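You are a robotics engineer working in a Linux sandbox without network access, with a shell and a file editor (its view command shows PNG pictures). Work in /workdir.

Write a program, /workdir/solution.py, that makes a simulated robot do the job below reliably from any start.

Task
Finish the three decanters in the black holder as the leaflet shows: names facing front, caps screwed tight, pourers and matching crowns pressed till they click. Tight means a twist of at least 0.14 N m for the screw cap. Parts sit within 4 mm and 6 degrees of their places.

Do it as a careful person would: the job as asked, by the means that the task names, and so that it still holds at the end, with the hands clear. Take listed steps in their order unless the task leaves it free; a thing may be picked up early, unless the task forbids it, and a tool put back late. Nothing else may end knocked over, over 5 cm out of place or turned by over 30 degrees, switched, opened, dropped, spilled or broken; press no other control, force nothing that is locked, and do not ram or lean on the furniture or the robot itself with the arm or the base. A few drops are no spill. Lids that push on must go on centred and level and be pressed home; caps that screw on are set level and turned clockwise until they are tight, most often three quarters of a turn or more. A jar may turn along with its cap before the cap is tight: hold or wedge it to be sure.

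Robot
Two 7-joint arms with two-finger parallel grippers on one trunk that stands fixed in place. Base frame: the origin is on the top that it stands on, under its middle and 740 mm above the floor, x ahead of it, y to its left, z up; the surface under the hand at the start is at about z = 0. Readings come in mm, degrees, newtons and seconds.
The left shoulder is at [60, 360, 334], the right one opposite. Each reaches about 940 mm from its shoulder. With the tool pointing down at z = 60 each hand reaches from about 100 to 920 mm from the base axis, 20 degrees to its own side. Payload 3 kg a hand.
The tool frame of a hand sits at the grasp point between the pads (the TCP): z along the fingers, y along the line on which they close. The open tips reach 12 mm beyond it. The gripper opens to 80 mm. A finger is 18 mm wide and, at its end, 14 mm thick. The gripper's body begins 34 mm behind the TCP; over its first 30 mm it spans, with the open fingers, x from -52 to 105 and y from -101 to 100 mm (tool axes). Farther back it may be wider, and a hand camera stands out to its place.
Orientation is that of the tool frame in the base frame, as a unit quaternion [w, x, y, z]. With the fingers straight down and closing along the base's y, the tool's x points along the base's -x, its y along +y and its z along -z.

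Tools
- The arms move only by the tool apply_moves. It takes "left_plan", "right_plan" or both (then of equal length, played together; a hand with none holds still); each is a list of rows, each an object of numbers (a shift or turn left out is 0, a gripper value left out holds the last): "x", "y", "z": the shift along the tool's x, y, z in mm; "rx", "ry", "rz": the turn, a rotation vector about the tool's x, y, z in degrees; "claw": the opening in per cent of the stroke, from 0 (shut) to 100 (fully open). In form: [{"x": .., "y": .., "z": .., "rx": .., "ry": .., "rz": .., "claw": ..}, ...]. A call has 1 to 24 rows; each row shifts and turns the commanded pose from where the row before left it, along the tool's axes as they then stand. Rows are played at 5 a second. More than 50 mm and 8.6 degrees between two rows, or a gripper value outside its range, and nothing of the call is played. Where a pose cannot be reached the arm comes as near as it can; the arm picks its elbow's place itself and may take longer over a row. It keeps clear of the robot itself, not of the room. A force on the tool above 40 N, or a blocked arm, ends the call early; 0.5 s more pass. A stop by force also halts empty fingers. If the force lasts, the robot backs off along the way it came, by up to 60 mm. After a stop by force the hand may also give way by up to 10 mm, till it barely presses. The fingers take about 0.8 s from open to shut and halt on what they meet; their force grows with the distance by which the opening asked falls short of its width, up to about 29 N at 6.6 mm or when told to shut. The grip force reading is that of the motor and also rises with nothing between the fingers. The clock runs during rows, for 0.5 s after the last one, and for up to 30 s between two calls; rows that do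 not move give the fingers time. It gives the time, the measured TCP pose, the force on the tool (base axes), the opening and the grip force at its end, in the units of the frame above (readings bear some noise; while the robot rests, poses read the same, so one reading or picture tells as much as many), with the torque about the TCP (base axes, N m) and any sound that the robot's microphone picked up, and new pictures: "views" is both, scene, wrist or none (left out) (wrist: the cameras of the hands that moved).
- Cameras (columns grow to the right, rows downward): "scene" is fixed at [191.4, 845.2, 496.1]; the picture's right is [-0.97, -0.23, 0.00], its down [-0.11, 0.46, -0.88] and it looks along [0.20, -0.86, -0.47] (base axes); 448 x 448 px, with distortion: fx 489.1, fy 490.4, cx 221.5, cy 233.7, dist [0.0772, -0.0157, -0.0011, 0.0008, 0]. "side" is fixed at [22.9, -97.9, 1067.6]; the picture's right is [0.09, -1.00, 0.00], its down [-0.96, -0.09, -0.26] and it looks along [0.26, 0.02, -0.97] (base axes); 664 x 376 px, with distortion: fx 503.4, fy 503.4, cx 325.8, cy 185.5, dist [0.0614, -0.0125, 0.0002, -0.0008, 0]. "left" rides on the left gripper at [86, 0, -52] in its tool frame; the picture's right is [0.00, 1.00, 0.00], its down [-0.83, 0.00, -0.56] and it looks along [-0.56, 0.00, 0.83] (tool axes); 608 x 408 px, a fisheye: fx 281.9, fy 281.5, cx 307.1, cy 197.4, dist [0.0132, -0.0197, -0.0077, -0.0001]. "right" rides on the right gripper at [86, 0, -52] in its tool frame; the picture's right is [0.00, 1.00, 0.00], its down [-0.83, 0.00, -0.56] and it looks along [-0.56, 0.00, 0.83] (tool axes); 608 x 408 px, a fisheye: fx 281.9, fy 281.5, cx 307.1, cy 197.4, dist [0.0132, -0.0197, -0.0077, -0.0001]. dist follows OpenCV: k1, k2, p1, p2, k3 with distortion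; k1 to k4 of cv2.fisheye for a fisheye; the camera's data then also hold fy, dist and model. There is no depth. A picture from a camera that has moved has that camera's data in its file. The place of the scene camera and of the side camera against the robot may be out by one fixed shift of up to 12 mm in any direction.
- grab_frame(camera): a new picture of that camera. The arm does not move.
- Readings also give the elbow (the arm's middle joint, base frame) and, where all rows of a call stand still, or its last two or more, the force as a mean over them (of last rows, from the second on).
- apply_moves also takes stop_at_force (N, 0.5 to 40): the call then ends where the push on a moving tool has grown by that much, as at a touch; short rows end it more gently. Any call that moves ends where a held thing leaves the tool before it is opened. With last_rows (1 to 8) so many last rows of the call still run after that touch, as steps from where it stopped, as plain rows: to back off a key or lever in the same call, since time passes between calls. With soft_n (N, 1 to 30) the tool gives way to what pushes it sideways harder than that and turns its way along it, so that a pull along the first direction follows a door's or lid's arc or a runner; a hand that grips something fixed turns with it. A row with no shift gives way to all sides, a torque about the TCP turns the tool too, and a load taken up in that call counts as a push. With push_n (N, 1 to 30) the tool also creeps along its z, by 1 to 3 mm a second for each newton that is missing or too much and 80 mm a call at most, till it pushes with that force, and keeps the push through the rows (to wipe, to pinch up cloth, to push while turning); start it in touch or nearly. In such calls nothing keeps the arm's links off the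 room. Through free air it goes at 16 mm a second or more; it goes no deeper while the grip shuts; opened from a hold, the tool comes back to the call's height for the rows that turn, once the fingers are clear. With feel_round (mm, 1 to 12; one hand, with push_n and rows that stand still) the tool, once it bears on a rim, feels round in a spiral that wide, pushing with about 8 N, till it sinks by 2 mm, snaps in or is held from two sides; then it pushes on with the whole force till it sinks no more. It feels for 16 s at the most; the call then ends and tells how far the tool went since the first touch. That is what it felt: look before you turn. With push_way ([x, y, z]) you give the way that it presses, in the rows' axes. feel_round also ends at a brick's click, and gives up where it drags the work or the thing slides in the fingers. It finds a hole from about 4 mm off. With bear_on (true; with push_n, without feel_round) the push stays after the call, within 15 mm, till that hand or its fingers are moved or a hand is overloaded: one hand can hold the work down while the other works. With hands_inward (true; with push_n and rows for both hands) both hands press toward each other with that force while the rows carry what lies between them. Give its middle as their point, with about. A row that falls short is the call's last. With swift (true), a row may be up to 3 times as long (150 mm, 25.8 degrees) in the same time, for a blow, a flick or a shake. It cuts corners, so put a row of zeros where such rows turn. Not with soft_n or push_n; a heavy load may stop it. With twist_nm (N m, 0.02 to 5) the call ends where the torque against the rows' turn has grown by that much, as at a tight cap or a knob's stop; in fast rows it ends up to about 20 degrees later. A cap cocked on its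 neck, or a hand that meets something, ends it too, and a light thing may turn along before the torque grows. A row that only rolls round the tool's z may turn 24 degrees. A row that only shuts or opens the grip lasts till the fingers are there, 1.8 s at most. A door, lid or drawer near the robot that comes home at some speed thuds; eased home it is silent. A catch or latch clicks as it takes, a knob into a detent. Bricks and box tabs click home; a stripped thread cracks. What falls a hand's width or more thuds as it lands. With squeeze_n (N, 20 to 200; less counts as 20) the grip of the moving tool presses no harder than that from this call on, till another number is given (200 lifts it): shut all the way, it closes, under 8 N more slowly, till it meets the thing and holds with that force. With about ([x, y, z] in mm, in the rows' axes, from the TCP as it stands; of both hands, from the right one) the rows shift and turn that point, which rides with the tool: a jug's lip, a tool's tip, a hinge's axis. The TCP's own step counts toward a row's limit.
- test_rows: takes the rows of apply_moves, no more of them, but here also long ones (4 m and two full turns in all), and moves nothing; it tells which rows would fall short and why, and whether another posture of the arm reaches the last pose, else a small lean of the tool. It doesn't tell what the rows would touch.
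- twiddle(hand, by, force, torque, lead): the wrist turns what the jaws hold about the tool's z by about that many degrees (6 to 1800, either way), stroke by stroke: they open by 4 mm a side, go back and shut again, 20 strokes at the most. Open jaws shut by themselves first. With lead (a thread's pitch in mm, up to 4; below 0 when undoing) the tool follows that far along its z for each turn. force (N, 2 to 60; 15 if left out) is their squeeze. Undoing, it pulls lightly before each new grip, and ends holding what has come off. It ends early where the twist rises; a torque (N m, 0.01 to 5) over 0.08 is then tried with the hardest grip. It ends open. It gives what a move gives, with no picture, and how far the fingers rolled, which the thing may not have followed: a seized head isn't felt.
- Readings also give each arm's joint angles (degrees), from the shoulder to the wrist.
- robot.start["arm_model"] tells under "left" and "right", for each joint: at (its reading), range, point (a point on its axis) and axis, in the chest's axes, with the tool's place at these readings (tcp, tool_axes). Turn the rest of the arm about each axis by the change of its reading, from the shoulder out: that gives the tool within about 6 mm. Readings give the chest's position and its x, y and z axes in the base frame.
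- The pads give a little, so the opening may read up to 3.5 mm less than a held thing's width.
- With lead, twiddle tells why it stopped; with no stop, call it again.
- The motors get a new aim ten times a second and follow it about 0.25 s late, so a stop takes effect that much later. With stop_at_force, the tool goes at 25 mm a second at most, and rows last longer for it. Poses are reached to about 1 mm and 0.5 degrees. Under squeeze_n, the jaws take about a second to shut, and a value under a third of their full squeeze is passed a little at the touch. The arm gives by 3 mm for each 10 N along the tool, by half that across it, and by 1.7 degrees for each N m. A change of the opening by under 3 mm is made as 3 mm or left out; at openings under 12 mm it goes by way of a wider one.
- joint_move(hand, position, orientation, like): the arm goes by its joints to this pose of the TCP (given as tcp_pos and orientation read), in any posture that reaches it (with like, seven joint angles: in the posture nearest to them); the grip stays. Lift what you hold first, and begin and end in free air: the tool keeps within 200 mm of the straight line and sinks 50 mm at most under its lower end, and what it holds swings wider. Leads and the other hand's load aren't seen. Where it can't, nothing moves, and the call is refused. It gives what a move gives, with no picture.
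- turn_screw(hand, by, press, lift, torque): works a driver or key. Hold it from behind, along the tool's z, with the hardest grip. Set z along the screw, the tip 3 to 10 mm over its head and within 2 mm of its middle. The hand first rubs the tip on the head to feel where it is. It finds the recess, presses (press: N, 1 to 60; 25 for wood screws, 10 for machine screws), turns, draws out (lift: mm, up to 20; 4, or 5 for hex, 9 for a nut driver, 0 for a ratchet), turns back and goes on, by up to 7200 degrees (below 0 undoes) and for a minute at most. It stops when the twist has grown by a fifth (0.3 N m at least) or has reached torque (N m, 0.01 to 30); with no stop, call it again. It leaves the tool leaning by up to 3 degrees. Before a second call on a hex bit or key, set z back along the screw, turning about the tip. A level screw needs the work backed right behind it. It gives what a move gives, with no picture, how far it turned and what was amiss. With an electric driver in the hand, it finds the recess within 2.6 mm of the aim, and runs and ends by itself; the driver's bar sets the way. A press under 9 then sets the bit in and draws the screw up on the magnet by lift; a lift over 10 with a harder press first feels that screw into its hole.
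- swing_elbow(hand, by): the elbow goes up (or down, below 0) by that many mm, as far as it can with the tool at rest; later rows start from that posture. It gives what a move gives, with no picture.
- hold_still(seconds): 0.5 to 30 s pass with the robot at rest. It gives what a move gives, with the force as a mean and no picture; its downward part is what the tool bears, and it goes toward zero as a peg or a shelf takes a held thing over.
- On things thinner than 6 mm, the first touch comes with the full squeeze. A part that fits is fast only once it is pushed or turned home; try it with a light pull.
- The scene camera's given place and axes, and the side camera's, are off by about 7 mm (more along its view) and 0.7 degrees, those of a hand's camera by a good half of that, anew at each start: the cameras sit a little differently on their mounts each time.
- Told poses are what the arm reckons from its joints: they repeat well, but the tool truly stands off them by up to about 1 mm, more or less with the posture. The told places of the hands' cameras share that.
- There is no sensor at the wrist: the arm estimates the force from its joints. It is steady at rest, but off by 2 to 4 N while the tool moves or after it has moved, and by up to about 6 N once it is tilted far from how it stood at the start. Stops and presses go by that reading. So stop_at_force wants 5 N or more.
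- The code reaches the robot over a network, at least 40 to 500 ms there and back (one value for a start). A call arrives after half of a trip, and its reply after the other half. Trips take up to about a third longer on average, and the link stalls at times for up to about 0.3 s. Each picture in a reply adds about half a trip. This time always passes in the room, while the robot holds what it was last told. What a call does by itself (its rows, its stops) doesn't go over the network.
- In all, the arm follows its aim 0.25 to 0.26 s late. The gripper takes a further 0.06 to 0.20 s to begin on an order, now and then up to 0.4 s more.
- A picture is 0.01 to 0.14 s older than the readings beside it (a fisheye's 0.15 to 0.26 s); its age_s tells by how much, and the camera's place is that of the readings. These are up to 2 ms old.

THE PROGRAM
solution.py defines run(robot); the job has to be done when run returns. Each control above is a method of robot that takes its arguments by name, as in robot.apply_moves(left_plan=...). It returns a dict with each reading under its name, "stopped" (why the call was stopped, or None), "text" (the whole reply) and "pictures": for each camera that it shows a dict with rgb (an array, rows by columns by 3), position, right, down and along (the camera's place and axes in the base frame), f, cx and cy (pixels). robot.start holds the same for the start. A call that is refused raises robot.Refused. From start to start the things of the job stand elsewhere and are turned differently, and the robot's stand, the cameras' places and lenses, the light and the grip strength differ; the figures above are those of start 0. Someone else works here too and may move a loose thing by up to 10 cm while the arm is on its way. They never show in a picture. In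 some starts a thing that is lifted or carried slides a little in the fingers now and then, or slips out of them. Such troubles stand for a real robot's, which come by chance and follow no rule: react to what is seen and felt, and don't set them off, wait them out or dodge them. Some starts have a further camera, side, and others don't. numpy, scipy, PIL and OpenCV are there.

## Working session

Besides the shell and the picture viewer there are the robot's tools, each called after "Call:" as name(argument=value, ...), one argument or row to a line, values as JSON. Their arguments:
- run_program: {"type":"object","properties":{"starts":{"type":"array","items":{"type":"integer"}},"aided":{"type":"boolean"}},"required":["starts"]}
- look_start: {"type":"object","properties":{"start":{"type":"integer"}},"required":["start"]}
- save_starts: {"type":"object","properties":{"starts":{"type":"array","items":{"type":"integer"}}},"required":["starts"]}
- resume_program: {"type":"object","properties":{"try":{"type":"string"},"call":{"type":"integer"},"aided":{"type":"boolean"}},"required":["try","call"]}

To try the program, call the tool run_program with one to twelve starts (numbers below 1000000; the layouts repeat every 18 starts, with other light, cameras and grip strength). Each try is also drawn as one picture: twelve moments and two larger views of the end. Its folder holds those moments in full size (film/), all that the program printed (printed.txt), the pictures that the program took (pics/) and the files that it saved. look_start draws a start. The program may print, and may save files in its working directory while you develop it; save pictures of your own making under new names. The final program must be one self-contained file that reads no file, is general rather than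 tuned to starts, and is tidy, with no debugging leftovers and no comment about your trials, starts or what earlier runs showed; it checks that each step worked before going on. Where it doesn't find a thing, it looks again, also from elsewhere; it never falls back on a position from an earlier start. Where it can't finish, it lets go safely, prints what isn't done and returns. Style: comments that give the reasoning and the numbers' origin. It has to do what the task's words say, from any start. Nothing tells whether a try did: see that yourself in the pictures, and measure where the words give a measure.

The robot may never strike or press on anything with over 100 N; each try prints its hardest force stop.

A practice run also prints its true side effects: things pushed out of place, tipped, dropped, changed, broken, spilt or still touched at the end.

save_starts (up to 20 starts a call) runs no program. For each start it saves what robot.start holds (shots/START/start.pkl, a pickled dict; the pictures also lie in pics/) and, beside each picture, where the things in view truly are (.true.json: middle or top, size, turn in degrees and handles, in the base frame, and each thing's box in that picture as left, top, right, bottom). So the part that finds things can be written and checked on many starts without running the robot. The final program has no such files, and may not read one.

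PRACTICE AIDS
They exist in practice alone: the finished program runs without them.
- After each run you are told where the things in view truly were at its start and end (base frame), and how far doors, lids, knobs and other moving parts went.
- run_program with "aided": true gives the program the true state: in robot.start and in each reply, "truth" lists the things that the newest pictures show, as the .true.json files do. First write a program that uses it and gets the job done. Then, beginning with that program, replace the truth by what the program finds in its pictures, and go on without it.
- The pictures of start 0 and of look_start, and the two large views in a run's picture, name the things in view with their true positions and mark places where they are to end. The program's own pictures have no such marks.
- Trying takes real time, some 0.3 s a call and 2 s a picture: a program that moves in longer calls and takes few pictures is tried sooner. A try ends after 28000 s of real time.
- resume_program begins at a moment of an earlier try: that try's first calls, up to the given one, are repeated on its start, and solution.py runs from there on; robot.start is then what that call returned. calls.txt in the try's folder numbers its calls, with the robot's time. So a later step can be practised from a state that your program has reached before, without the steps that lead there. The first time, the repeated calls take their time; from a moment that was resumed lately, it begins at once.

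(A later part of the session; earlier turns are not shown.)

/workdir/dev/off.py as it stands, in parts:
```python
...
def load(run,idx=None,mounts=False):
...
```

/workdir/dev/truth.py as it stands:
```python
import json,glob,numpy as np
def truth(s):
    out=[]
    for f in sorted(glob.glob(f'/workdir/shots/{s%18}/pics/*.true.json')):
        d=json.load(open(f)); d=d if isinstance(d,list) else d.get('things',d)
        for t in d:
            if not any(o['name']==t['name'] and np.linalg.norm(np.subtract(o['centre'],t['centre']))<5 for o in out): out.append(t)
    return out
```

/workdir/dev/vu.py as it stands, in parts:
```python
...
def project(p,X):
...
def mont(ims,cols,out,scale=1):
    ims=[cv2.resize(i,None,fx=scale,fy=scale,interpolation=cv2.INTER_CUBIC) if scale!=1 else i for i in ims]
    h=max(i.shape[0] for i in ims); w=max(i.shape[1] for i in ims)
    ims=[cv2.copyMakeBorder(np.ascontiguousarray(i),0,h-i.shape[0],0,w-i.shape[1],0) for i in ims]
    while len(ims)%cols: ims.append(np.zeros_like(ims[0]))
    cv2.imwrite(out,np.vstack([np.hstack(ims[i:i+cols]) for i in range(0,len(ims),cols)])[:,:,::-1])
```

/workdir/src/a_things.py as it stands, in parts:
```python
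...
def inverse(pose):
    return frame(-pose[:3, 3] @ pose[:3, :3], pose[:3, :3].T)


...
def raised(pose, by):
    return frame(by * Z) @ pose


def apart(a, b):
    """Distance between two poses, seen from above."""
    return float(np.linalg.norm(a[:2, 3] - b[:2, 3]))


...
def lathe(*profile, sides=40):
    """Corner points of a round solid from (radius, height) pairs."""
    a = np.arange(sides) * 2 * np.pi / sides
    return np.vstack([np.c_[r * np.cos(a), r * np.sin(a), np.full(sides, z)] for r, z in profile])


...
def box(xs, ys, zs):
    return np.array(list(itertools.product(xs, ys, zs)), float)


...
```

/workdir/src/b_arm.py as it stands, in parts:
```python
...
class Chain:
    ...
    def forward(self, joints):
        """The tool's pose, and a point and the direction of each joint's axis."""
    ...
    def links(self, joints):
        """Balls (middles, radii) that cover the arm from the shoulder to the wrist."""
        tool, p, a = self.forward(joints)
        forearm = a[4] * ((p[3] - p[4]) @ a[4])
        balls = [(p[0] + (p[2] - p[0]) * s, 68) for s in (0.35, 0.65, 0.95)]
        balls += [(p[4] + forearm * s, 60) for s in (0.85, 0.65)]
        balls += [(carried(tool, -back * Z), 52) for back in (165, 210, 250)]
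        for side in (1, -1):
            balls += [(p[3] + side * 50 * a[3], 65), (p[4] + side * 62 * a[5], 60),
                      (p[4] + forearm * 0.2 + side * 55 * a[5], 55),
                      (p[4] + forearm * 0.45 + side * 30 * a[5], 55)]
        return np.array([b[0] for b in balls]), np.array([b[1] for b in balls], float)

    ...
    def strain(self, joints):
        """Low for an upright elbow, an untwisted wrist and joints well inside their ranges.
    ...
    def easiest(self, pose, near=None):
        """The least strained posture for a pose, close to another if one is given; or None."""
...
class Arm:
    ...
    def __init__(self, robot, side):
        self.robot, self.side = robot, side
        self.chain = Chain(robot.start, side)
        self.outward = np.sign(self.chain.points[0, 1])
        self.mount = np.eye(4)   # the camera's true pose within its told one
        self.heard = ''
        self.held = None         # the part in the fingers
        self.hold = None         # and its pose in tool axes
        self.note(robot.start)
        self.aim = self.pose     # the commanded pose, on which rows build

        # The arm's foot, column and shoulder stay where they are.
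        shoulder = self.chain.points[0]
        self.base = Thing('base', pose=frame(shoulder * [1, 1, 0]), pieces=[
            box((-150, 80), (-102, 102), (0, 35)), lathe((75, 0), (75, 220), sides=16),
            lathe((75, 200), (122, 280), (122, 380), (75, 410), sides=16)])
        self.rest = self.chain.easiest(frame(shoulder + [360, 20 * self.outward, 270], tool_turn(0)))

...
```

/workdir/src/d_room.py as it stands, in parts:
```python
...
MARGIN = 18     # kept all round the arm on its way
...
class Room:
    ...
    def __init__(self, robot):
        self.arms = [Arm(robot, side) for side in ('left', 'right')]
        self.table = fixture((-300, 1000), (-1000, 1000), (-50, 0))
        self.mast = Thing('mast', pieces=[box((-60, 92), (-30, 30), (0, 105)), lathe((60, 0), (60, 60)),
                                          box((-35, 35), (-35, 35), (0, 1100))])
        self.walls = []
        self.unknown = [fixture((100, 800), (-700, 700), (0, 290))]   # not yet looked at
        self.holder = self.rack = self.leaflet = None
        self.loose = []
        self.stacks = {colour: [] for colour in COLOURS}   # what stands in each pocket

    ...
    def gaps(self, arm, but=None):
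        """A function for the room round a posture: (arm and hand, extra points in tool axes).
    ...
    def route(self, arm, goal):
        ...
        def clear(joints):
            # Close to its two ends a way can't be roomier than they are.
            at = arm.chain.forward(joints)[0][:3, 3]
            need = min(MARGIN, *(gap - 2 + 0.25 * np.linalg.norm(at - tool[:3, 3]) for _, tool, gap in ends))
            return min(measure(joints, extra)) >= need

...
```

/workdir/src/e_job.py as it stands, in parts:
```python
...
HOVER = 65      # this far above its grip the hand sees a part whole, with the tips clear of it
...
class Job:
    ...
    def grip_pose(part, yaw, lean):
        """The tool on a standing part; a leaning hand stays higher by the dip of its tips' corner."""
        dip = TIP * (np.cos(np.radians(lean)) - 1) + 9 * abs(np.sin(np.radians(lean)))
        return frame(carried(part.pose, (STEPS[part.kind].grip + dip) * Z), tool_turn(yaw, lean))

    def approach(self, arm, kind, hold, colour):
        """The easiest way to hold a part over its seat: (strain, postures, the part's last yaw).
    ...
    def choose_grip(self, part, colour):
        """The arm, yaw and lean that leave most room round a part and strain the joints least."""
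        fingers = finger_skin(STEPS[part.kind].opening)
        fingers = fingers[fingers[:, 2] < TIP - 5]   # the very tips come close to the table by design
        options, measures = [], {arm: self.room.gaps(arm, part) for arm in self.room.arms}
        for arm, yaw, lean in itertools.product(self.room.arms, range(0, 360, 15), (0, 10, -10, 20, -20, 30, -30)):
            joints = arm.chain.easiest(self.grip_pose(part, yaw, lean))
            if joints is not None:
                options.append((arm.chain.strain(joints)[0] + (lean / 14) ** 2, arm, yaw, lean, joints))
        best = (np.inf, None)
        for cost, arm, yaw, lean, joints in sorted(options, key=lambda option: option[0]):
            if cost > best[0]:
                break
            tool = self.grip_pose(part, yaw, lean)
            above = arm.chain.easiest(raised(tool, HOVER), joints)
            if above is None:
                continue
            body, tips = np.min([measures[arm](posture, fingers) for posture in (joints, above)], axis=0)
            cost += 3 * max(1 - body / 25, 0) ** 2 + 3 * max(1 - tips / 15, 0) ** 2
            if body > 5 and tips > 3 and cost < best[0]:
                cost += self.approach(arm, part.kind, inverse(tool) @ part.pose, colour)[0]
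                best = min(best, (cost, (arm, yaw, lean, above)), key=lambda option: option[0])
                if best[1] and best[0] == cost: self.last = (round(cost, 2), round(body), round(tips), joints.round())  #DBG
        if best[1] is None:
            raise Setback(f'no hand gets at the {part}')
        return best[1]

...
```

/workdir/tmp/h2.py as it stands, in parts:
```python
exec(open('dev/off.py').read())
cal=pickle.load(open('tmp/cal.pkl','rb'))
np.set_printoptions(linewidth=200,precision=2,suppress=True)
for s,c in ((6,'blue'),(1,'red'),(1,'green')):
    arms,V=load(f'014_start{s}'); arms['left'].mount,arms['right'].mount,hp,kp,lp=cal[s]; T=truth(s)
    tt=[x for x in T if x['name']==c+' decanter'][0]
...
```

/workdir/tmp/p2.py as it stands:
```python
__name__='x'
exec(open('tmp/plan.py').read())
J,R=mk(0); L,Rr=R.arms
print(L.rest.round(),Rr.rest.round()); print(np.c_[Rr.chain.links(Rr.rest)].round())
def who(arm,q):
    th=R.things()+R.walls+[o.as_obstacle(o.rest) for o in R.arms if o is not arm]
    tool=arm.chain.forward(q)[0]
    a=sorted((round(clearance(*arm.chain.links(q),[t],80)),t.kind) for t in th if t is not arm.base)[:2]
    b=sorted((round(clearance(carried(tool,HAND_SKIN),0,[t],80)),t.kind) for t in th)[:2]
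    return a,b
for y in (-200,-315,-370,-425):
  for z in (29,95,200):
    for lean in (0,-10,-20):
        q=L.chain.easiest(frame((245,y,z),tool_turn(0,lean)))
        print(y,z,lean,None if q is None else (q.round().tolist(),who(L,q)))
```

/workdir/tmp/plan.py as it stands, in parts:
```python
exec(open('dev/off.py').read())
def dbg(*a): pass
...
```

```bash
cd /workdir && ls runs/014_start6/film runs/014_start6/pics | head -40; python3 - <<'E'
import sys; sys.path.insert(0,'dev')
from vu import *
ims=[cv2.imread(f'shots/{s}/pics/000_scene.png')[:,:,::-1] for s in (0,6,9)]
ims+= [cv2.imread(f)[:,:,::-1] for f in sorted(__import__('glob').glob('runs/014_start6/film/*'))[3:9:2]]
mont(ims,3,'tmp/a.png')
E
```

```text
runs/014_start6/film:
00_0s.png
01_6s.png
02_12s.png
03_19s.png
04_24s.png
05_35s.png
06_42s.png
07_47s.png
08_53s.png
09_60s.png
10_68s.png
11_70s.png

runs/014_start6/pics:
000_left.json
000_left.png
000_right.json
000_right.png
000_scene.json
000_scene.png
000_side.json
000_side.png
007_left.json
007_left.png
010_left.json
010_left.png
014_left.json
014_left.png
017_left.json
017_left.png
021_left.json
021_left.png
025_left.json
025_left.png
028_left.json
028_left.png
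034_right.json
034_right.png
038_right.json
```

View /workdir/tmp/a.png

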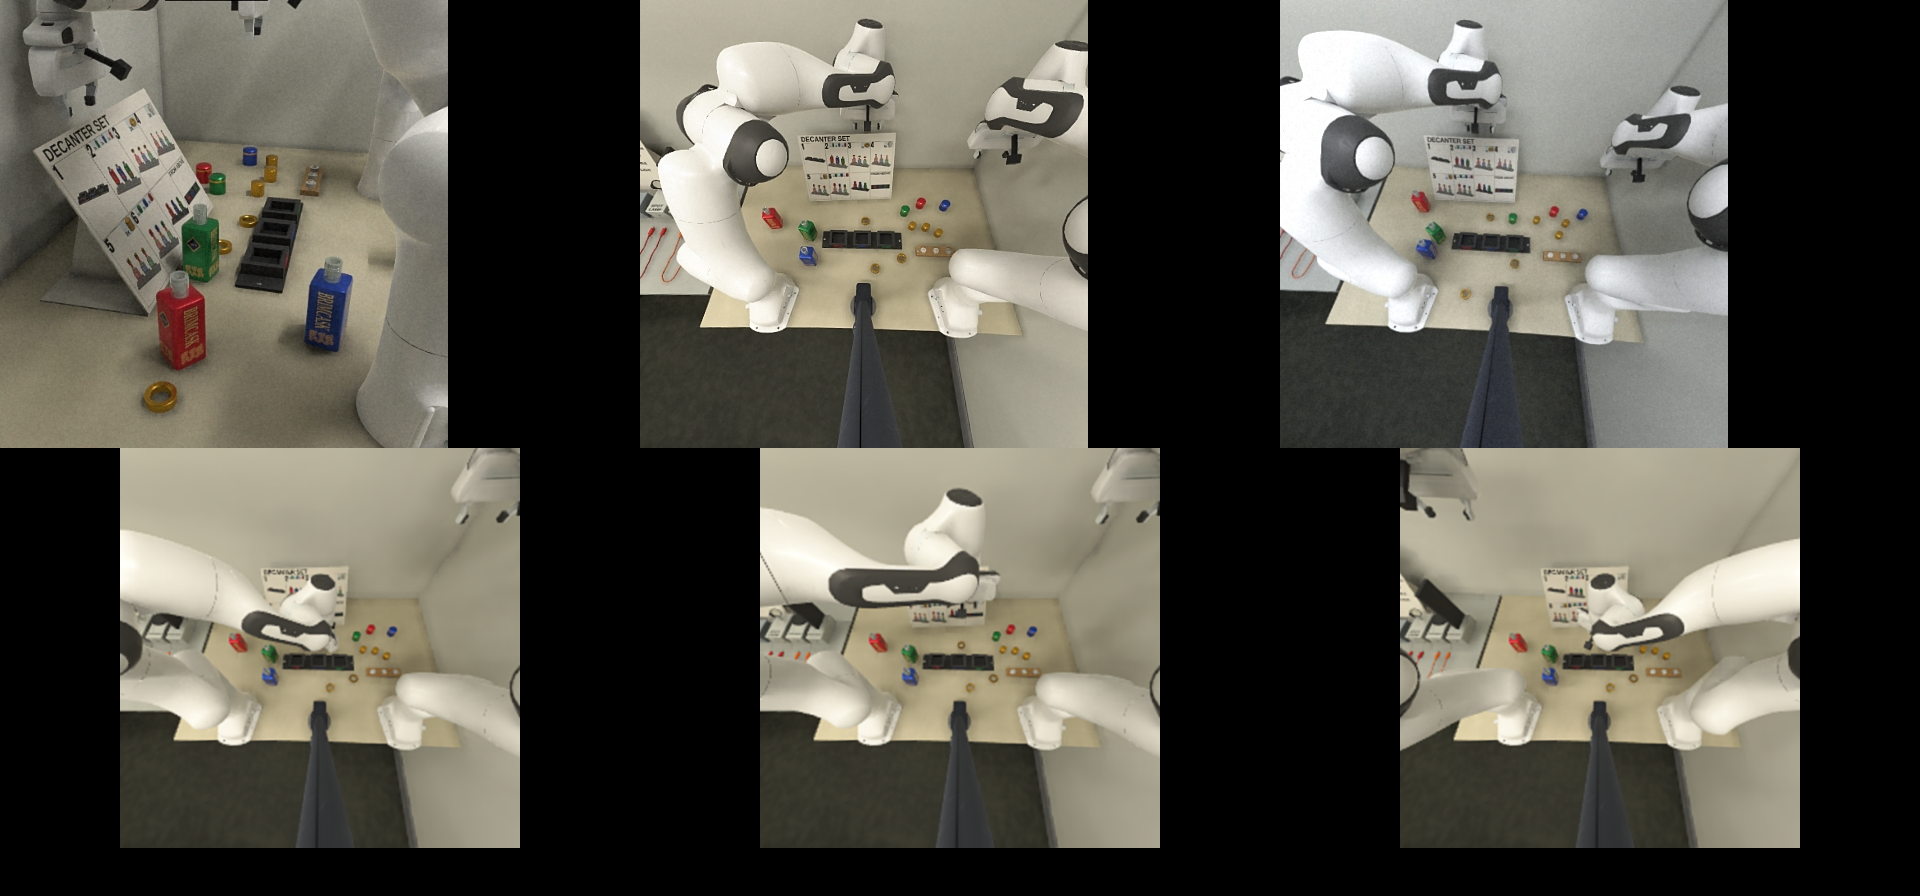

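```bash
cd /workdir && python3 - <<'E'
s=open('src/b_arm.py').read()
s=s.replace("""        # The arm's foot, column and shoulder stay where they are.""","""        # The arm's foot and column stay where they are.""")
s=s.replace("""            box((-150, 80), (-102, 102), (0, 35)), lathe((75, 0), (75, 220), sides=16),
            lathe((75, 200), (122, 280), (122, 380), (75, 410), sides=16)])""","""            box((-150, 80), (-102, 102), (0, 35)), lathe((75, 0), (72, 150), (66, 380), sides=16)])""")
s=s.replace("""            balls += [(p[3] + side * 50 * a[3], 65), (p[4] + side * 62 * a[5], 60),
""","""            balls += [(p[0] + side * 55 * a[1], 72), (p[3] + side * 50 * a[3], 65), (p[4] + side * 62 * a[5], 60),
""")
open('src/b_arm.py','w').write(s)
s=open('src/e_job.py').read()
s=s.replace("(0, 10, -10, 20, -20, 30, -30))","range(-40, 41, 10))").replace("(lean / 14) ** 2","(lean / 18) ** 2")
open('src/e_job.py','w').write(s)
E
python3 tmp/p2.py | head -30; python3 tmp/plan.py 0 9 2>&1 | sed 's/np.float64//g; s/array//g'
```

```text
[ -3. -30.  -0. 108.  -0. 102.  -3.] [ -3. -30.  -0. 108.  -0. 102.  -3.]
[[   5. -357.  430.   68.]
 [ -42. -355.  512.   68.]
 [ -89. -353.  595.   68.]
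 [  14. -359.  742.   60.]
 [  89. -363.  758.   60.]
 [ 420. -380.  769.   52.]
 [ 420. -380.  814.   52.]
 [ 420. -380.  854.   52.]
 [  63. -305.  334.   72.]
 [ -23. -306.  649.   65.]
 [ 335. -314.  811.   60.]
 [ 260. -317.  795.   55.]
 [ 165. -337.  774.   55.]
 [  58. -415.  334.   72.]
 [ -28. -406.  649.   65.]
 [ 329. -437.  811.   60.]
 [ 254. -426.  795.   55.]
 [ 162. -397.  774.   55.]]
-200 29 0 ([73.0, 36.0, -1.0, 117.0, 1.0, 27.0, 71.0], ([(22, 'mast'), (67, 'arm')], [(32, 'holder'), (34, 'pourer')]))
-200 29 -10 ([58.0, 38.0, 12.0, 114.0, 3.0, 33.0, 65.0], ([(62, 'mast'), (69, 'arm')], [(27, 'holder'), (33, 'pourer')]))
-200 29 -20 ([51.0, 41.0, 18.0, 110.0, 10.0, 39.0, 57.0], ([(80, 'arm'), (80, 'base')], [(19, 'holder'), (32, 'pourer')]))
-200 95 0 ([73.0, 28.0, -1.0, 119.0, 1.0, 34.0, 71.0], ([(44, 'mast'), (58, 'arm')], [(72, 'base'), (80, 'arm')]))
-200 95 -10 ([61.0, 29.0, 9.0, 116.0, 8.0, 39.0, 63.0], ([(62, 'mast'), (64, 'arm')], [(80, 'arm'), (80, 'base')]))
-200 95 -20 ([51.0, 32.0, 17.0, 112.0, 13.0, 46.0, 57.0], ([(80, 'arm'), (80, 'base')], [(80, 'arm'), (80, 'base')]))
-200 200 0 ([74.0, 16.0, -3.0, 118.0, 1.0, 46.0, 71.0], ([(57, 'mast'), (58, 'arm')], [(41, 'arm'), (72, 'base')]))
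-200 200 -10 ([65.0, 18.0, 5.0, 115.0, 10.0, 51.0, 63.0], ([(68, 'arm'), (80, 'base')], [(50, 'arm'), (80, 'base')]))
-200 200 -20 ([57.0, 21.0, 11.0, 111.0, 17.0, 58.0, 57.0], ([(80, 'arm'), (80, 'base')], [(58, 'arm'), (80, 'base')]))
-315 29 0 ([74.0, 51.0, 0.0, 88.0, -1.0, 41.0, 75.0], ([(-3, 'mast'), (15, 'arm')], [(6, 'base'), (34, 'pourer')]))
-315 29 -10 ([66.0, 53.0, 9.0, 85.0, 3.0, 46.0, 69.0], ([(19, 'arm'), (30, 'mast')], [(15, 'base'), (31, 'pourer')]))
start 0
  blue decanter [176. 243.] r yaw 135 lean 10 ((1.3), 15, 40, ([ 66.,  27.,  13., 118.,   6.,  31., -63.])) seat 0.5 [190] None
  green decanter [405. 116.] l yaw 225 lean 0 ((0.02), 30, 40, ([ 27.,   3.,   8., 152.,  -1.,  25., -99.])) seat 0.0 [392, 188] None
  collar [374. 415.] l yaw 15 lean -20 ((2.08), 38, 8, ([-14.,  18.,   3., 155.,   1.,  28.,   3.])) seat 0.1 [206, 199, 81] [150, 166, 184]
  collar [391.  21.] r yaw 0 lean 0 ((2.3), 7, 9, ([ 49.,  30.,  -0., 134.,   0.,  16.,  49.])) seat 0.2 [348, 79] None
  collar [ 360. -102.] l yaw 0 lean -10 ((2.66), 6, 8, ([ 46.,  36.,   9., 120.,   6.,  30.,  49.])) seat 0.0 [363, 80] [199, 199, 183]
  pourer [ 245. -315.] l yaw 330 lean -20 ((1.84), 25, 9, ([64., 60., 11., 69.,  4., 67., 39.])) seat 0.1 [179, 150, 96] [150, 202, 197]
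  pourer [ 245. -370.] l yaw 30 lean -20 ((2.04), 20, 9, ([61., 60., 16., 74.,  8., 44., 93.])) seat 0.1 [201, 150, 96] [200, 199, 197]
  pourer [ 245. -425.] l yaw 75 lean -20 ((4.2), 14, 9, ([  48.,   76.,   44.,   65.,  -47.,   39., -193.])) seat 0.1 None None
  cap [ 369. -262.] l yaw 0 lean -10 ((0.41), 27, 22, ([55., 52.,  9., 85.,  2., 48., 59.])) seat 0.1 [94] [183, 212]
  cap [ 353. -362.] l yaw 300 lean 10 ((0.36), 27, 22, ([69., 61., -1., 71., -1., 38.,  9.])) seat 0.1 [212, 94] [149, 201, 212]
  cap [ 364. -455.] r yaw 345 lean -10 ((3.85), 15, 22, ([-17.,  13.,  -0., 162.,  -1.,  15.,  -1.])) seat 1.8 [326, 94] [149, 181, 212]
  red crown [ 522. -319.] r yaw 345 lean -10 ((0.36), 37, 28, ([ -2.,  24.,   6., 136.,   2.,  29.,  17.])) seat 0.0 [205, 149, 100] [199, 211, 222]
   68 s
start 9
  red decanter [472. 418.] l yaw 330 lean -20 ((1.99), 40, 40, ([ -3.,   8.,  -1., 142., -15.,  48., -23.])) seat 0.7 [191] [181]
  blue decanter [226. 334.] r yaw 195 lean 20 ((2.54), 15, 32, ([  63.,   51.,   14.,   72.,    6.,   69., -125.])) seat 0.7 [452, 191] [299, 321, 299, 181]
  green decanter [307. 311.] r yaw 45 lean -10 ((0.34), 30, 40, ([67., 49.,  3., 73.,  2., 67., 23.])) seat 0.0 [212, 190] None
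  collar [ 54. 151.] l yaw 105 lean -10 ((15.86), 14, 8, ([  36.,   19.,   35.,  167., -143.,   16.,  -43.])) seat 3.0 None None
  collar [199. -54.] l yaw 15 lean 0 ((1.15), 14, 9, ([ 71.,  25.,   0., 146.,  -1.,   9.,  87.])) seat 0.0 None None
  pourer [ 245. -215.] l yaw 330 lean -20 ((2.94), 25, 9, ([ 58.,  44.,  13., 100.,   4.,  53.,  35.])) seat 1.2 [96] [149, 200, 197]
  pourer [ 245. -270.] l yaw 30 lean -10 ((0.91), 30, 9, ([ 61.,  45.,  12., 102.,   3.,  32.,  97.])) seat 0.1 [191, 95] [149, 189, 196]
  pourer [ 245. -325.] l yaw 345 lean -20 ((1.85), 29, 9, ([63., 60., 11., 71.,  7., 62., 51.])) seat 0.1 [192, 96] [149, 197]
  cap [ 350. -261.] l yaw 120 lean -10 ((0.34), 27, 22, ([  67.,   46.,   -2.,  101.,    1.,   23., -175.])) seat 0.0 [392, 94] [147, 193, 212]
   53 s
```

```bash
cd /workdir && cat > tmp/top.py <<'E'
exec(open('dev/off.py').read())
cal=pickle.load(open('tmp/cal.pkl','rb'))
s=9
arms,V=load(f'014_start{s}'); arms['left'].mount,arms['right'].mount,hp,kp,lp=cal[s]
ims=[]
def top(v,z):
    xs=np.arange(260,-120,-1.0); ys=np.arange(520,-520,-1.0)
    P=np.stack([*np.meshgrid(xs,ys,indexing='ij'),np.full((len(xs),len(ys)),z)],-1)
    uv=v.project(P).astype(np.float32); im=cv2.remap(v.raw,uv[...,0],uv[...,1],cv2.INTER_CUBIC)
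    for x in range(-100,260,50): cv2.line(im,(0,260-x),(1040,260-x),(0,0,255) if x==0 else (90,90,255),1); cv2.putText(im,str(x),(0,258-x),0,.4,(255,0,0))
    for y in range(-500,520,50): cv2.line(im,(520-y,0),(520-y,380),(0,0,255) if y==0 else (90,90,255),1); cv2.putText(im,str(y),(522-y,10),0,.35,(255,0,0))
    return im
mont([top(V[i],10) for i in (0,1,7,8)],2,'tmp/a.png',0.95)
E
python3 tmp/top.py; python3 - <<'E'
import sys; sys.path.insert(0,'/workdir/dev')
from vu import *
ims=[pickle.load(open(f'/workdir/runs/014_start9/v{i:03d}.pkl','rb'))['pic']['rgb'][::-1,::-1] for i in (1,2,6,8,9,13)]
mont(ims,3,'/workdir/tmp/b.png')
E
```

```text
(no output)
```

View /workdir/tmp/a.png

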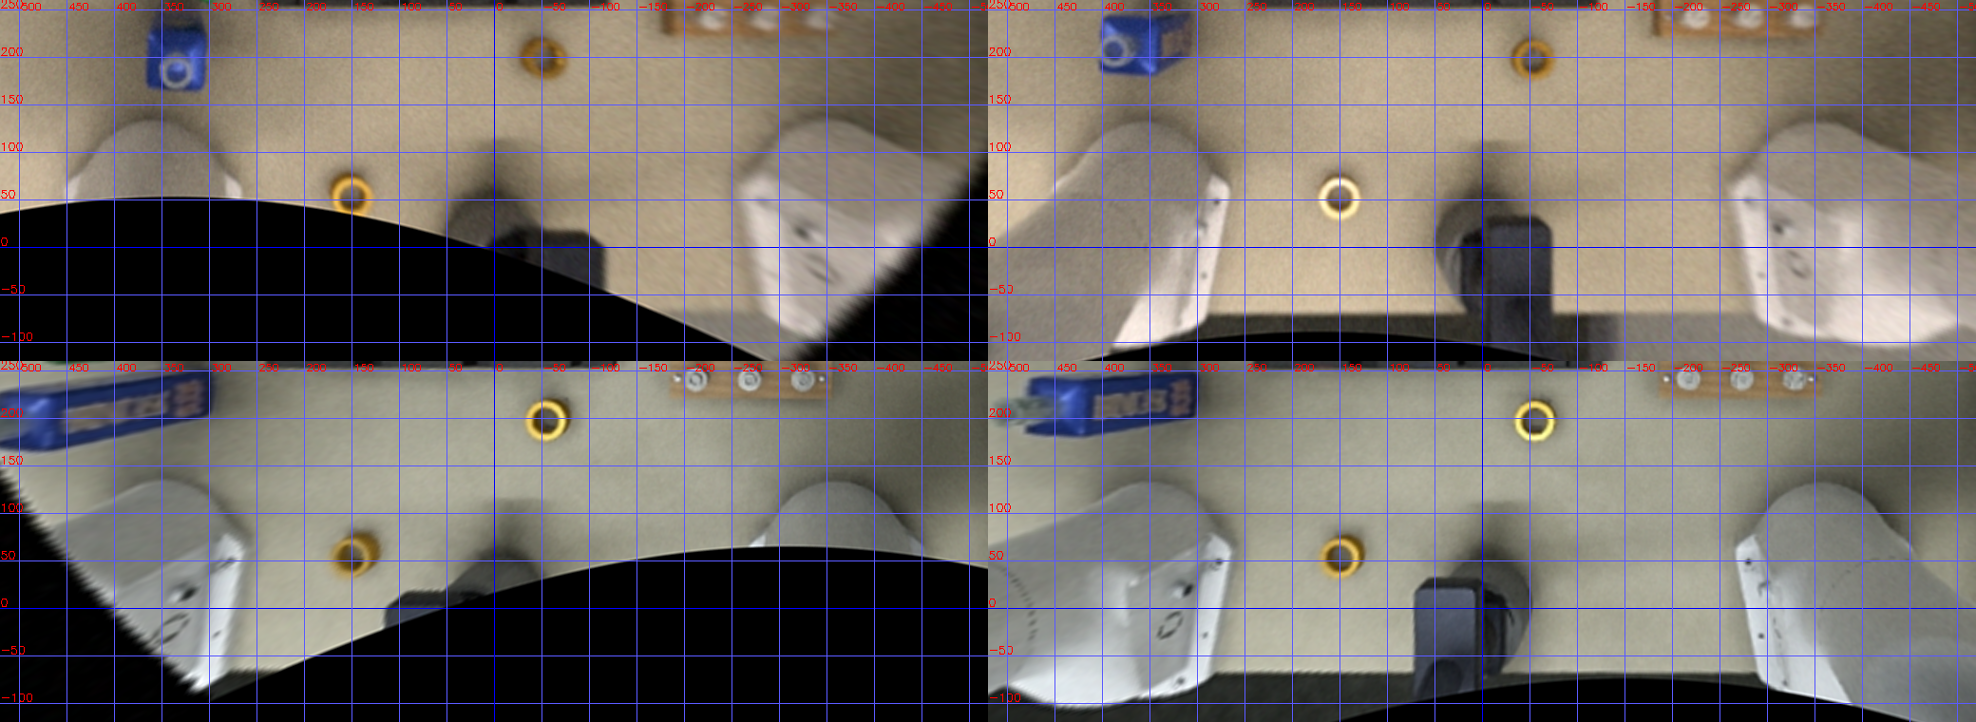

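View /workdir/tmp/b.png

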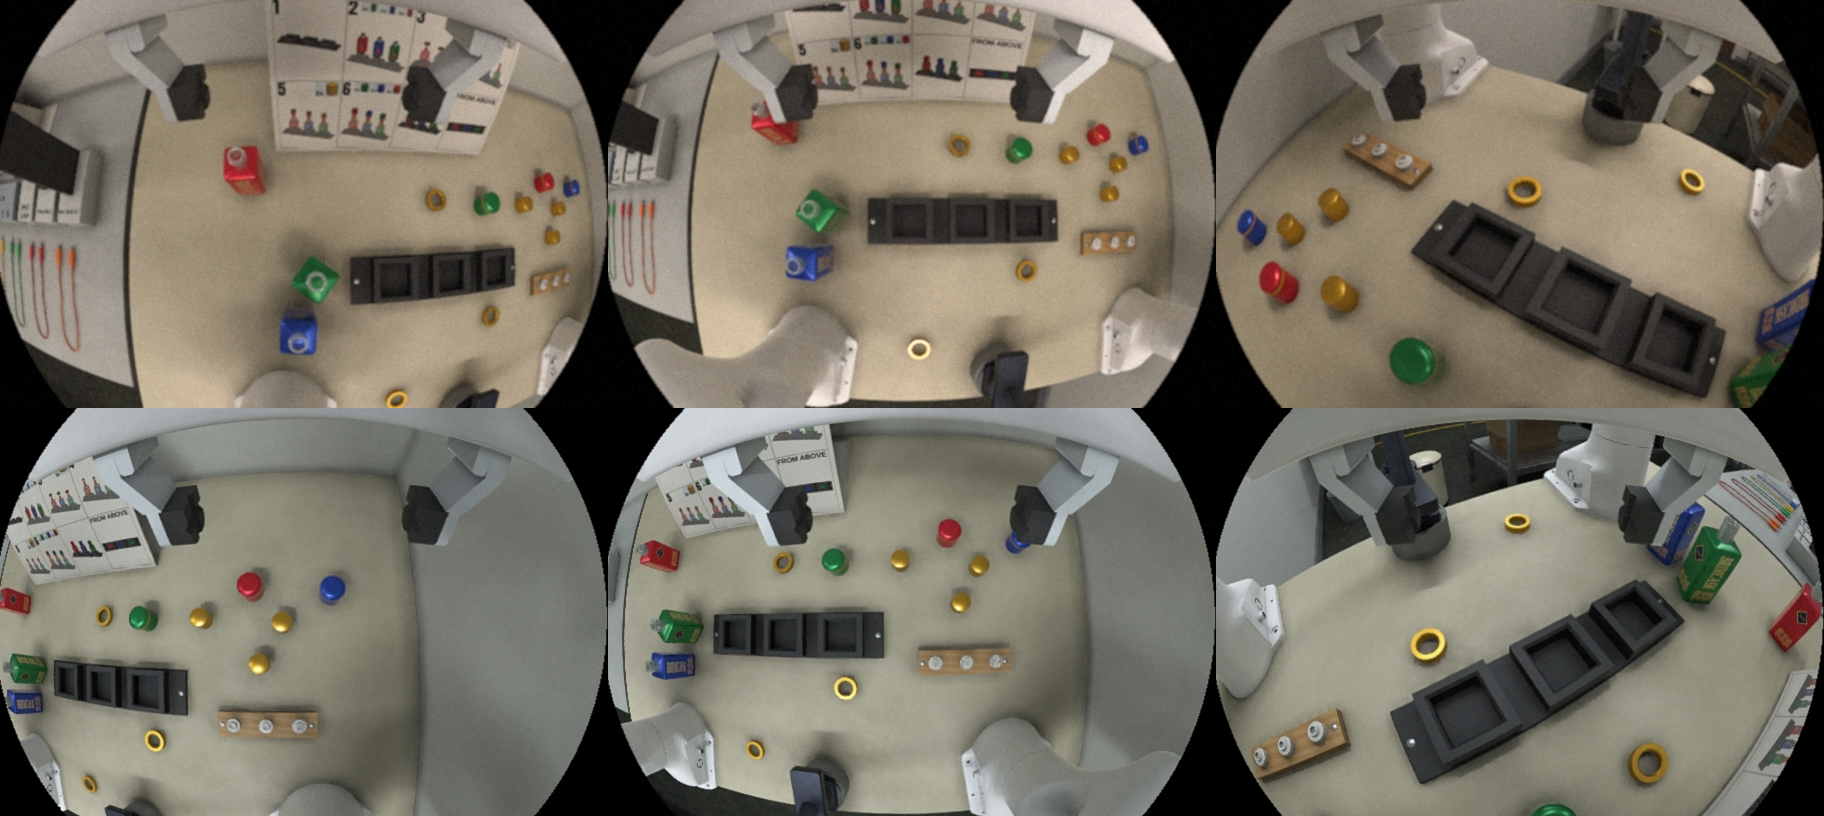

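```bash
cd /workdir && python3 - <<'E'
s=open('src/b_arm.py').read()
s=s.replace("""            box((-150, 80), (-102, 102), (0, 35)), lathe((75, 0), (72, 150), (66, 380), sides=16)])""","""            box((-150, 22), (-96, 96), (0, 22)), box((-155, 0), (-80, 80), (0, 110)),
            lathe((75, 0), (68, 150), (66, 380), sides=16)])""")
open('src/b_arm.py','w').write(s)
s=open('src/d_room.py').read()
s=s.replace("""            at = arm.chain.forward(joints)[0][:3, 3]
            need = min(MARGIN, *(gap - 2 + 0.25 * np.linalg.norm(at - tool[:3, 3]) for _, tool, gap in ends))
""","""            at = arm.chain.forward(joints)[0]
            need = min(MARGIN, *(0.7 * gap - 1 + 0.2 * apart(at, tool) for _, tool, gap in ends))
""").replace("# Close to its two ends a way can't be roomier than they are.","# Over its two ends a way can't be roomier than they are.")
s=s.replace("""box((-60, 92), (-30, 30), (0, 105)), lathe((60, 0), (60, 60)),
                                          box((-35, 35), (-35, 35), (0, 1100))])""","""box((-60, 88), (-30, 30), (0, 105)), lathe((55, 0), (55, 60)),
                                          lathe((32, 0), (32, 1100))])""")
open('src/d_room.py','w').write(s)
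s=open('src/e_job.py').read()
a=s.index("        options, measures = [], {arm"); b=s.index("        if best[1] is None:")
s=s[:a]+'''        measures = {arm: self.room.gaps(arm, part) for arm in self.room.arms}
        best = (np.inf, None)
        for lean, arm, yaw in itertools.product((0, -10, 10, -20, 20, -30, 30, -40, 40), measures, range(0, 360, 15)):
            cost = (lean / 18) ** 2
            if cost > best[0]:
                break
            tool = self.grip_pose(part, yaw, lean)
            joints = arm.chain.easiest(tool)
            if joints is None or cost + arm.chain.strain(joints)[0] > best[0]:
                continue
            above = arm.chain.easiest(raised(tool, HOVER), joints)
            if above is None:
                continue
            body, tips = np.min([measures[arm](posture, fingers) for posture in (joints, above)], axis=0)
            cost += arm.chain.strain(joints)[0] + 3 * max(1 - body / 25, 0) ** 2 + 3 * max(1 - tips / 12, 0) ** 2
            if body > 5 and tips > 3 and cost < best[0]:
                cost += self.approach(arm, part.kind, inverse(tool) @ part.pose, colour)[0]
                if cost < best[0]:
                    best = (cost, (arm, yaw, lean, above))
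                    self.last = (round(float(cost), 2), round(body), round(tips), joints.round().astype(int).tolist())  #DBG
'''+s[b:]
open('src/e_job.py','w').write(s)
E
(python3 tmp/plan.py 0 1 2 3 4 5 6 7 8 > tmp/o1 2>&1 & python3 tmp/plan.py 9 10 11 12 13 14 15 16 17 > tmp/o2 2>&1; wait); cat tmp/o1 tmp/o2 | awk '/start|None|FAIL|NO|Err|lean -?[34]0| s$/ || /\(([3-9]|[0-9][0-9])\./'
```

```text
start 0
  blue decanter [176. 243.] r yaw 135 lean 10 (1.3, 15, 40, [66, 27, 13, 118, 6, 31, -63]) seat 0.5 [190] None
  pourer [ 245. -425.] l yaw 75 lean -20 (3.91, 14, 9, [48, 76, 44, 65, -47, 39, -193]) seat 0.1 None None
  cap [ 364. -455.] r yaw 345 lean -10 (3.85, 15, 22, [-17, 13, 0, 162, -1, 15, -1]) seat 1.8 [326, 94] [149, 181, 212]
   47 s
start 1
  red decanter [314. 480.] l yaw 15 lean -30 (3.21, 40, 40, [-32, -4, 9, 157, -4, 57, -5]) seat 0.1 [386, 191] [300, 300, 299, 181]
  blue decanter [215. 341.] r yaw 150 lean 30 (3.47, 26, 40, [49, 46, 29, 92, 14, 42, -91]) seat 0.4 [421, 191] [349, 349, 181]
  collar [369. 153.] r yaw 165 lean 20 (3.23, 8, 8, [35, 44, 21, 108, 7, 38, -119]) seat 0.1 [182, 149, 81] [199, 199, 184]
  NO REST
   49 s
start 2
  pourer [ 245. -425.] l yaw 225 lean 20 (3.5, 10, 9, [65, 70, 15, 57, 6, 46, -69]) seat 0.1 [216, 200, 96] [155, 197]
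  green crown [ 474. -195.] r yaw 180 lean -30 (9.94, 21, 28, [-22, 28, 37, 143, -129, 26, -47]) seat 0.2 [200, 149, 101] [153, 249, 231, 250, 223]
   60 s
start 3
  red decanter [275. 476.] r yaw 105 lean 30 (5.21, 12, 40, [64, 66, 17, 55, 3, 35, -39]) seat 0.7 [467, 191] [204, 181]
  blue decanter [175. 235.] r yaw 135 lean 10 (0.97, 14, 40, [68, 25, 10, 119, 8, 31, -65]) seat 0.1 [171, 190] None
  FAIL collar [448. -38.]
   65 s
start 4
  red decanter [476. 349.] r yaw 240 lean -20 (1.37, 40, 40, [60, 56, -1, 70, 1, 35, -181]) seat 0.1 [465, 191] None
  green decanter [312. 347.] r yaw 330 lean -10 (0.38, 40, 40, [63, 50, 8, 75, 5, 54, 95]) seat 0.0 [216, 190] None
  NO REST
   47 s
start 5
  FAIL collar [193. -19.]
  collar [ 200. -248.] l yaw 75 lean 0 (1.15, 16, 9, [54, 46, 23, 107, -30, 34, -189]) seat 0.0 None None
  pourer [ 245. -425.] l yaw 225 lean 20 (3.49, 10, 9, [65, 70, 15, 57, 6, 46, -69]) seat 0.1 [216, 200, 96] [155, 197]
   51 s
start 6
   67 s
start 7
  blue decanter [165. 219.] r yaw 135 lean 10 (0.72, 24, 40, [68, 23, 10, 123, 9, 29, -65]) seat 0.4 [190] None
  collar [137.  32.] r yaw 225 lean 20 (3.02, 11, 8, [60, 24, 15, 142, 7, 32, -157]) seat 0.5 [172, 149, 81] [199, 199, 184]
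  pourer [ 245. -425.] l yaw 45 lean -30 (3.68, 25, 9, [63, 68, 16, 62, 19, 40, 99]) seat 0.1 [170, 96] [150, 197]
   60 s
start 8
  blue decanter [166. 237.] r yaw 135 lean 10 (1.64, 12, 40, [67, 25, 12, 119, 7, 30, -63]) seat 0.5 [190] None
  collar [168.  94.] r yaw 0 lean -10 (0.67, 27, 8, [56, 28, 17, 139, 5, 17, 67]) seat 0.0 [378, 150, 80] None
  collar [ 513. -316.] r yaw 45 lean -10 (3.25, 16, 8, [17, 27, -10, 138, -4, 23, -33]) seat 2.3 [342, 80] [149, 183]
  pourer [ 245. -315.] l yaw 75 lean -10 (1.73, 19, 9, [45, 55, 32, 94, -37, 33, -191]) seat 0.1 [365, 95] None
  pourer [ 245. -425.] l yaw 225 lean 20 (3.62, 9, 9, [65, 70, 15, 57, 6, 46, -69]) seat 0.1 [216, 199, 96] [155, 197]
   55 s
start 9
  green decanter [307. 311.] r yaw 45 lean -10 (0.34, 40, 40, [67, 49, 3, 73, 2, 67, 23]) seat 0.0 [212, 190] None
  collar [ 54. 151.] r yaw 0 lean -30 (4.39, 13, 8, [42, 42, 40, 130, 9, 24, 67]) seat 0.1 None None
   48 s
start 10
  blue decanter [135. 228.] r yaw 120 lean 20 (3.73, 11, 40, [54, 24, 27, 129, 10, 14, -51]) seat 1.4 [401, 191] None
  collar [ 175. -243.] l yaw 255 lean 10 (1.05, 15, 8, [71, 40, 7, 117, 0, 15, -29]) seat 0.0 None None
  pourer [ 245. -315.] l yaw 75 lean -10 (1.71, 19, 9, [45, 55, 32, 94, -37, 33, -191]) seat 0.1 [410, 363, 410, 95] None
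  pourer [ 245. -425.] l yaw 45 lean -30 (3.68, 25, 9, [63, 68, 16, 62, 19, 40, 99]) seat 0.1 [170, 96] [150, 197]
   59 s
start 11
  FAIL collar [424.  64.]
  pourer [ 245. -425.] l yaw 225 lean 20 (3.63, 9, 9, [65, 70, 15, 57, 6, 46, -69]) seat 0.1 [216, 200, 96] [155, 197]
  cap [ 298. -509.] r yaw 0 lean -30 (3.4, 23, 22, [-20, 14, -7, 157, -19, 38, -9]) seat 0.2 [362, 150, 95] None
   69 s
start 12
  blue decanter [155. 180.] r yaw 150 lean 10 (1.06, 21, 40, [64, 19, 15, 130, 10, 29, -81]) seat 0.6 [190] None
  FAIL collar [491.   4.]
  collar [ 180. -144.] l yaw 0 lean 0 (0.37, 20, 9, [76, 31, 0, 131, -1, 18, 77]) seat 0.0 [387, 149, 78] None
  pourer [ 245. -315.] l yaw 75 lean -10 (1.72, 19, 9, [45, 55, 32, 94, -37, 33, -191]) seat 0.1 None None
  pourer [ 245. -425.] l yaw 75 lean -20 (3.91, 14, 9, [48, 76, 44, 65, -47, 39, -193]) seat 0.1 None None
  cap [ 315. -451.] r yaw 345 lean -30 (3.26, 27, 22, [-19, 14, 0, 157, -3, 39, -1]) seat 0.2 [315, 95] [199, 208, 213]
   53 s
start 13
  pourer [ 245. -425.] l yaw 225 lean 20 (3.47, 10, 9, [65, 70, 15, 57, 6, 46, -69]) seat 0.1 [216, 200, 96] [155, 197]
  cap [ 277. -494.] r yaw 345 lean -30 (3.8, 24, 18, [-29, 13, 0, 160, -12, 37, -3]) seat 0.2 [321, 95] [149, 213]
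   64 s
start 14
  blue decanter [138. 196.] r yaw 150 lean 20 (1.65, 28, 40, [49, 22, 30, 129, 18, 27, -89]) seat 0.1 [400, 191] None
  green decanter [412. 251.] r yaw 75 lean -10 (0.34, 40, 40, [61, 47, 0, 76, -3, 66, -13]) seat 0.0 [203, 190] None
   41 s
start 15
  blue decanter [214. 361.] r yaw 135 lean 30 (4.18, 12, 29, [49, 47, 30, 93, 11, 32, -75]) seat 0.4 [179, 191] None
  green decanter [306. 358.] r yaw 330 lean -10 (0.36, 40, 40, [62, 52, 10, 72, 3, 56, 97]) seat 0.0 [198, 194, 190] None
  FAIL collar [455.  -1.]
  collar [167. -99.] l yaw 0 lean -10 (0.69, 28, 8, [57, 29, 17, 138, 5, 17, 67]) seat 0.1 [379, 150, 80] None
   56 s
start 16
  blue decanter [140. 209.] r yaw 135 lean 10 (2.19, 8, 40, [70, 21, 11, 126, 9, 27, -63]) seat 0.5 [190] None
  pourer [ 245. -425.] l yaw 75 lean -20 (3.92, 14, 9, [48, 76, 44, 65, -47, 39, -193]) seat 0.1 None None
   68 s
start 17
  collar [191. 220.] r yaw 345 lean 0 (0.37, 20, 9, [76, 39, 1, 115, -1, 26, 93]) seat 0.0 [149, 78] None
   53 s
```

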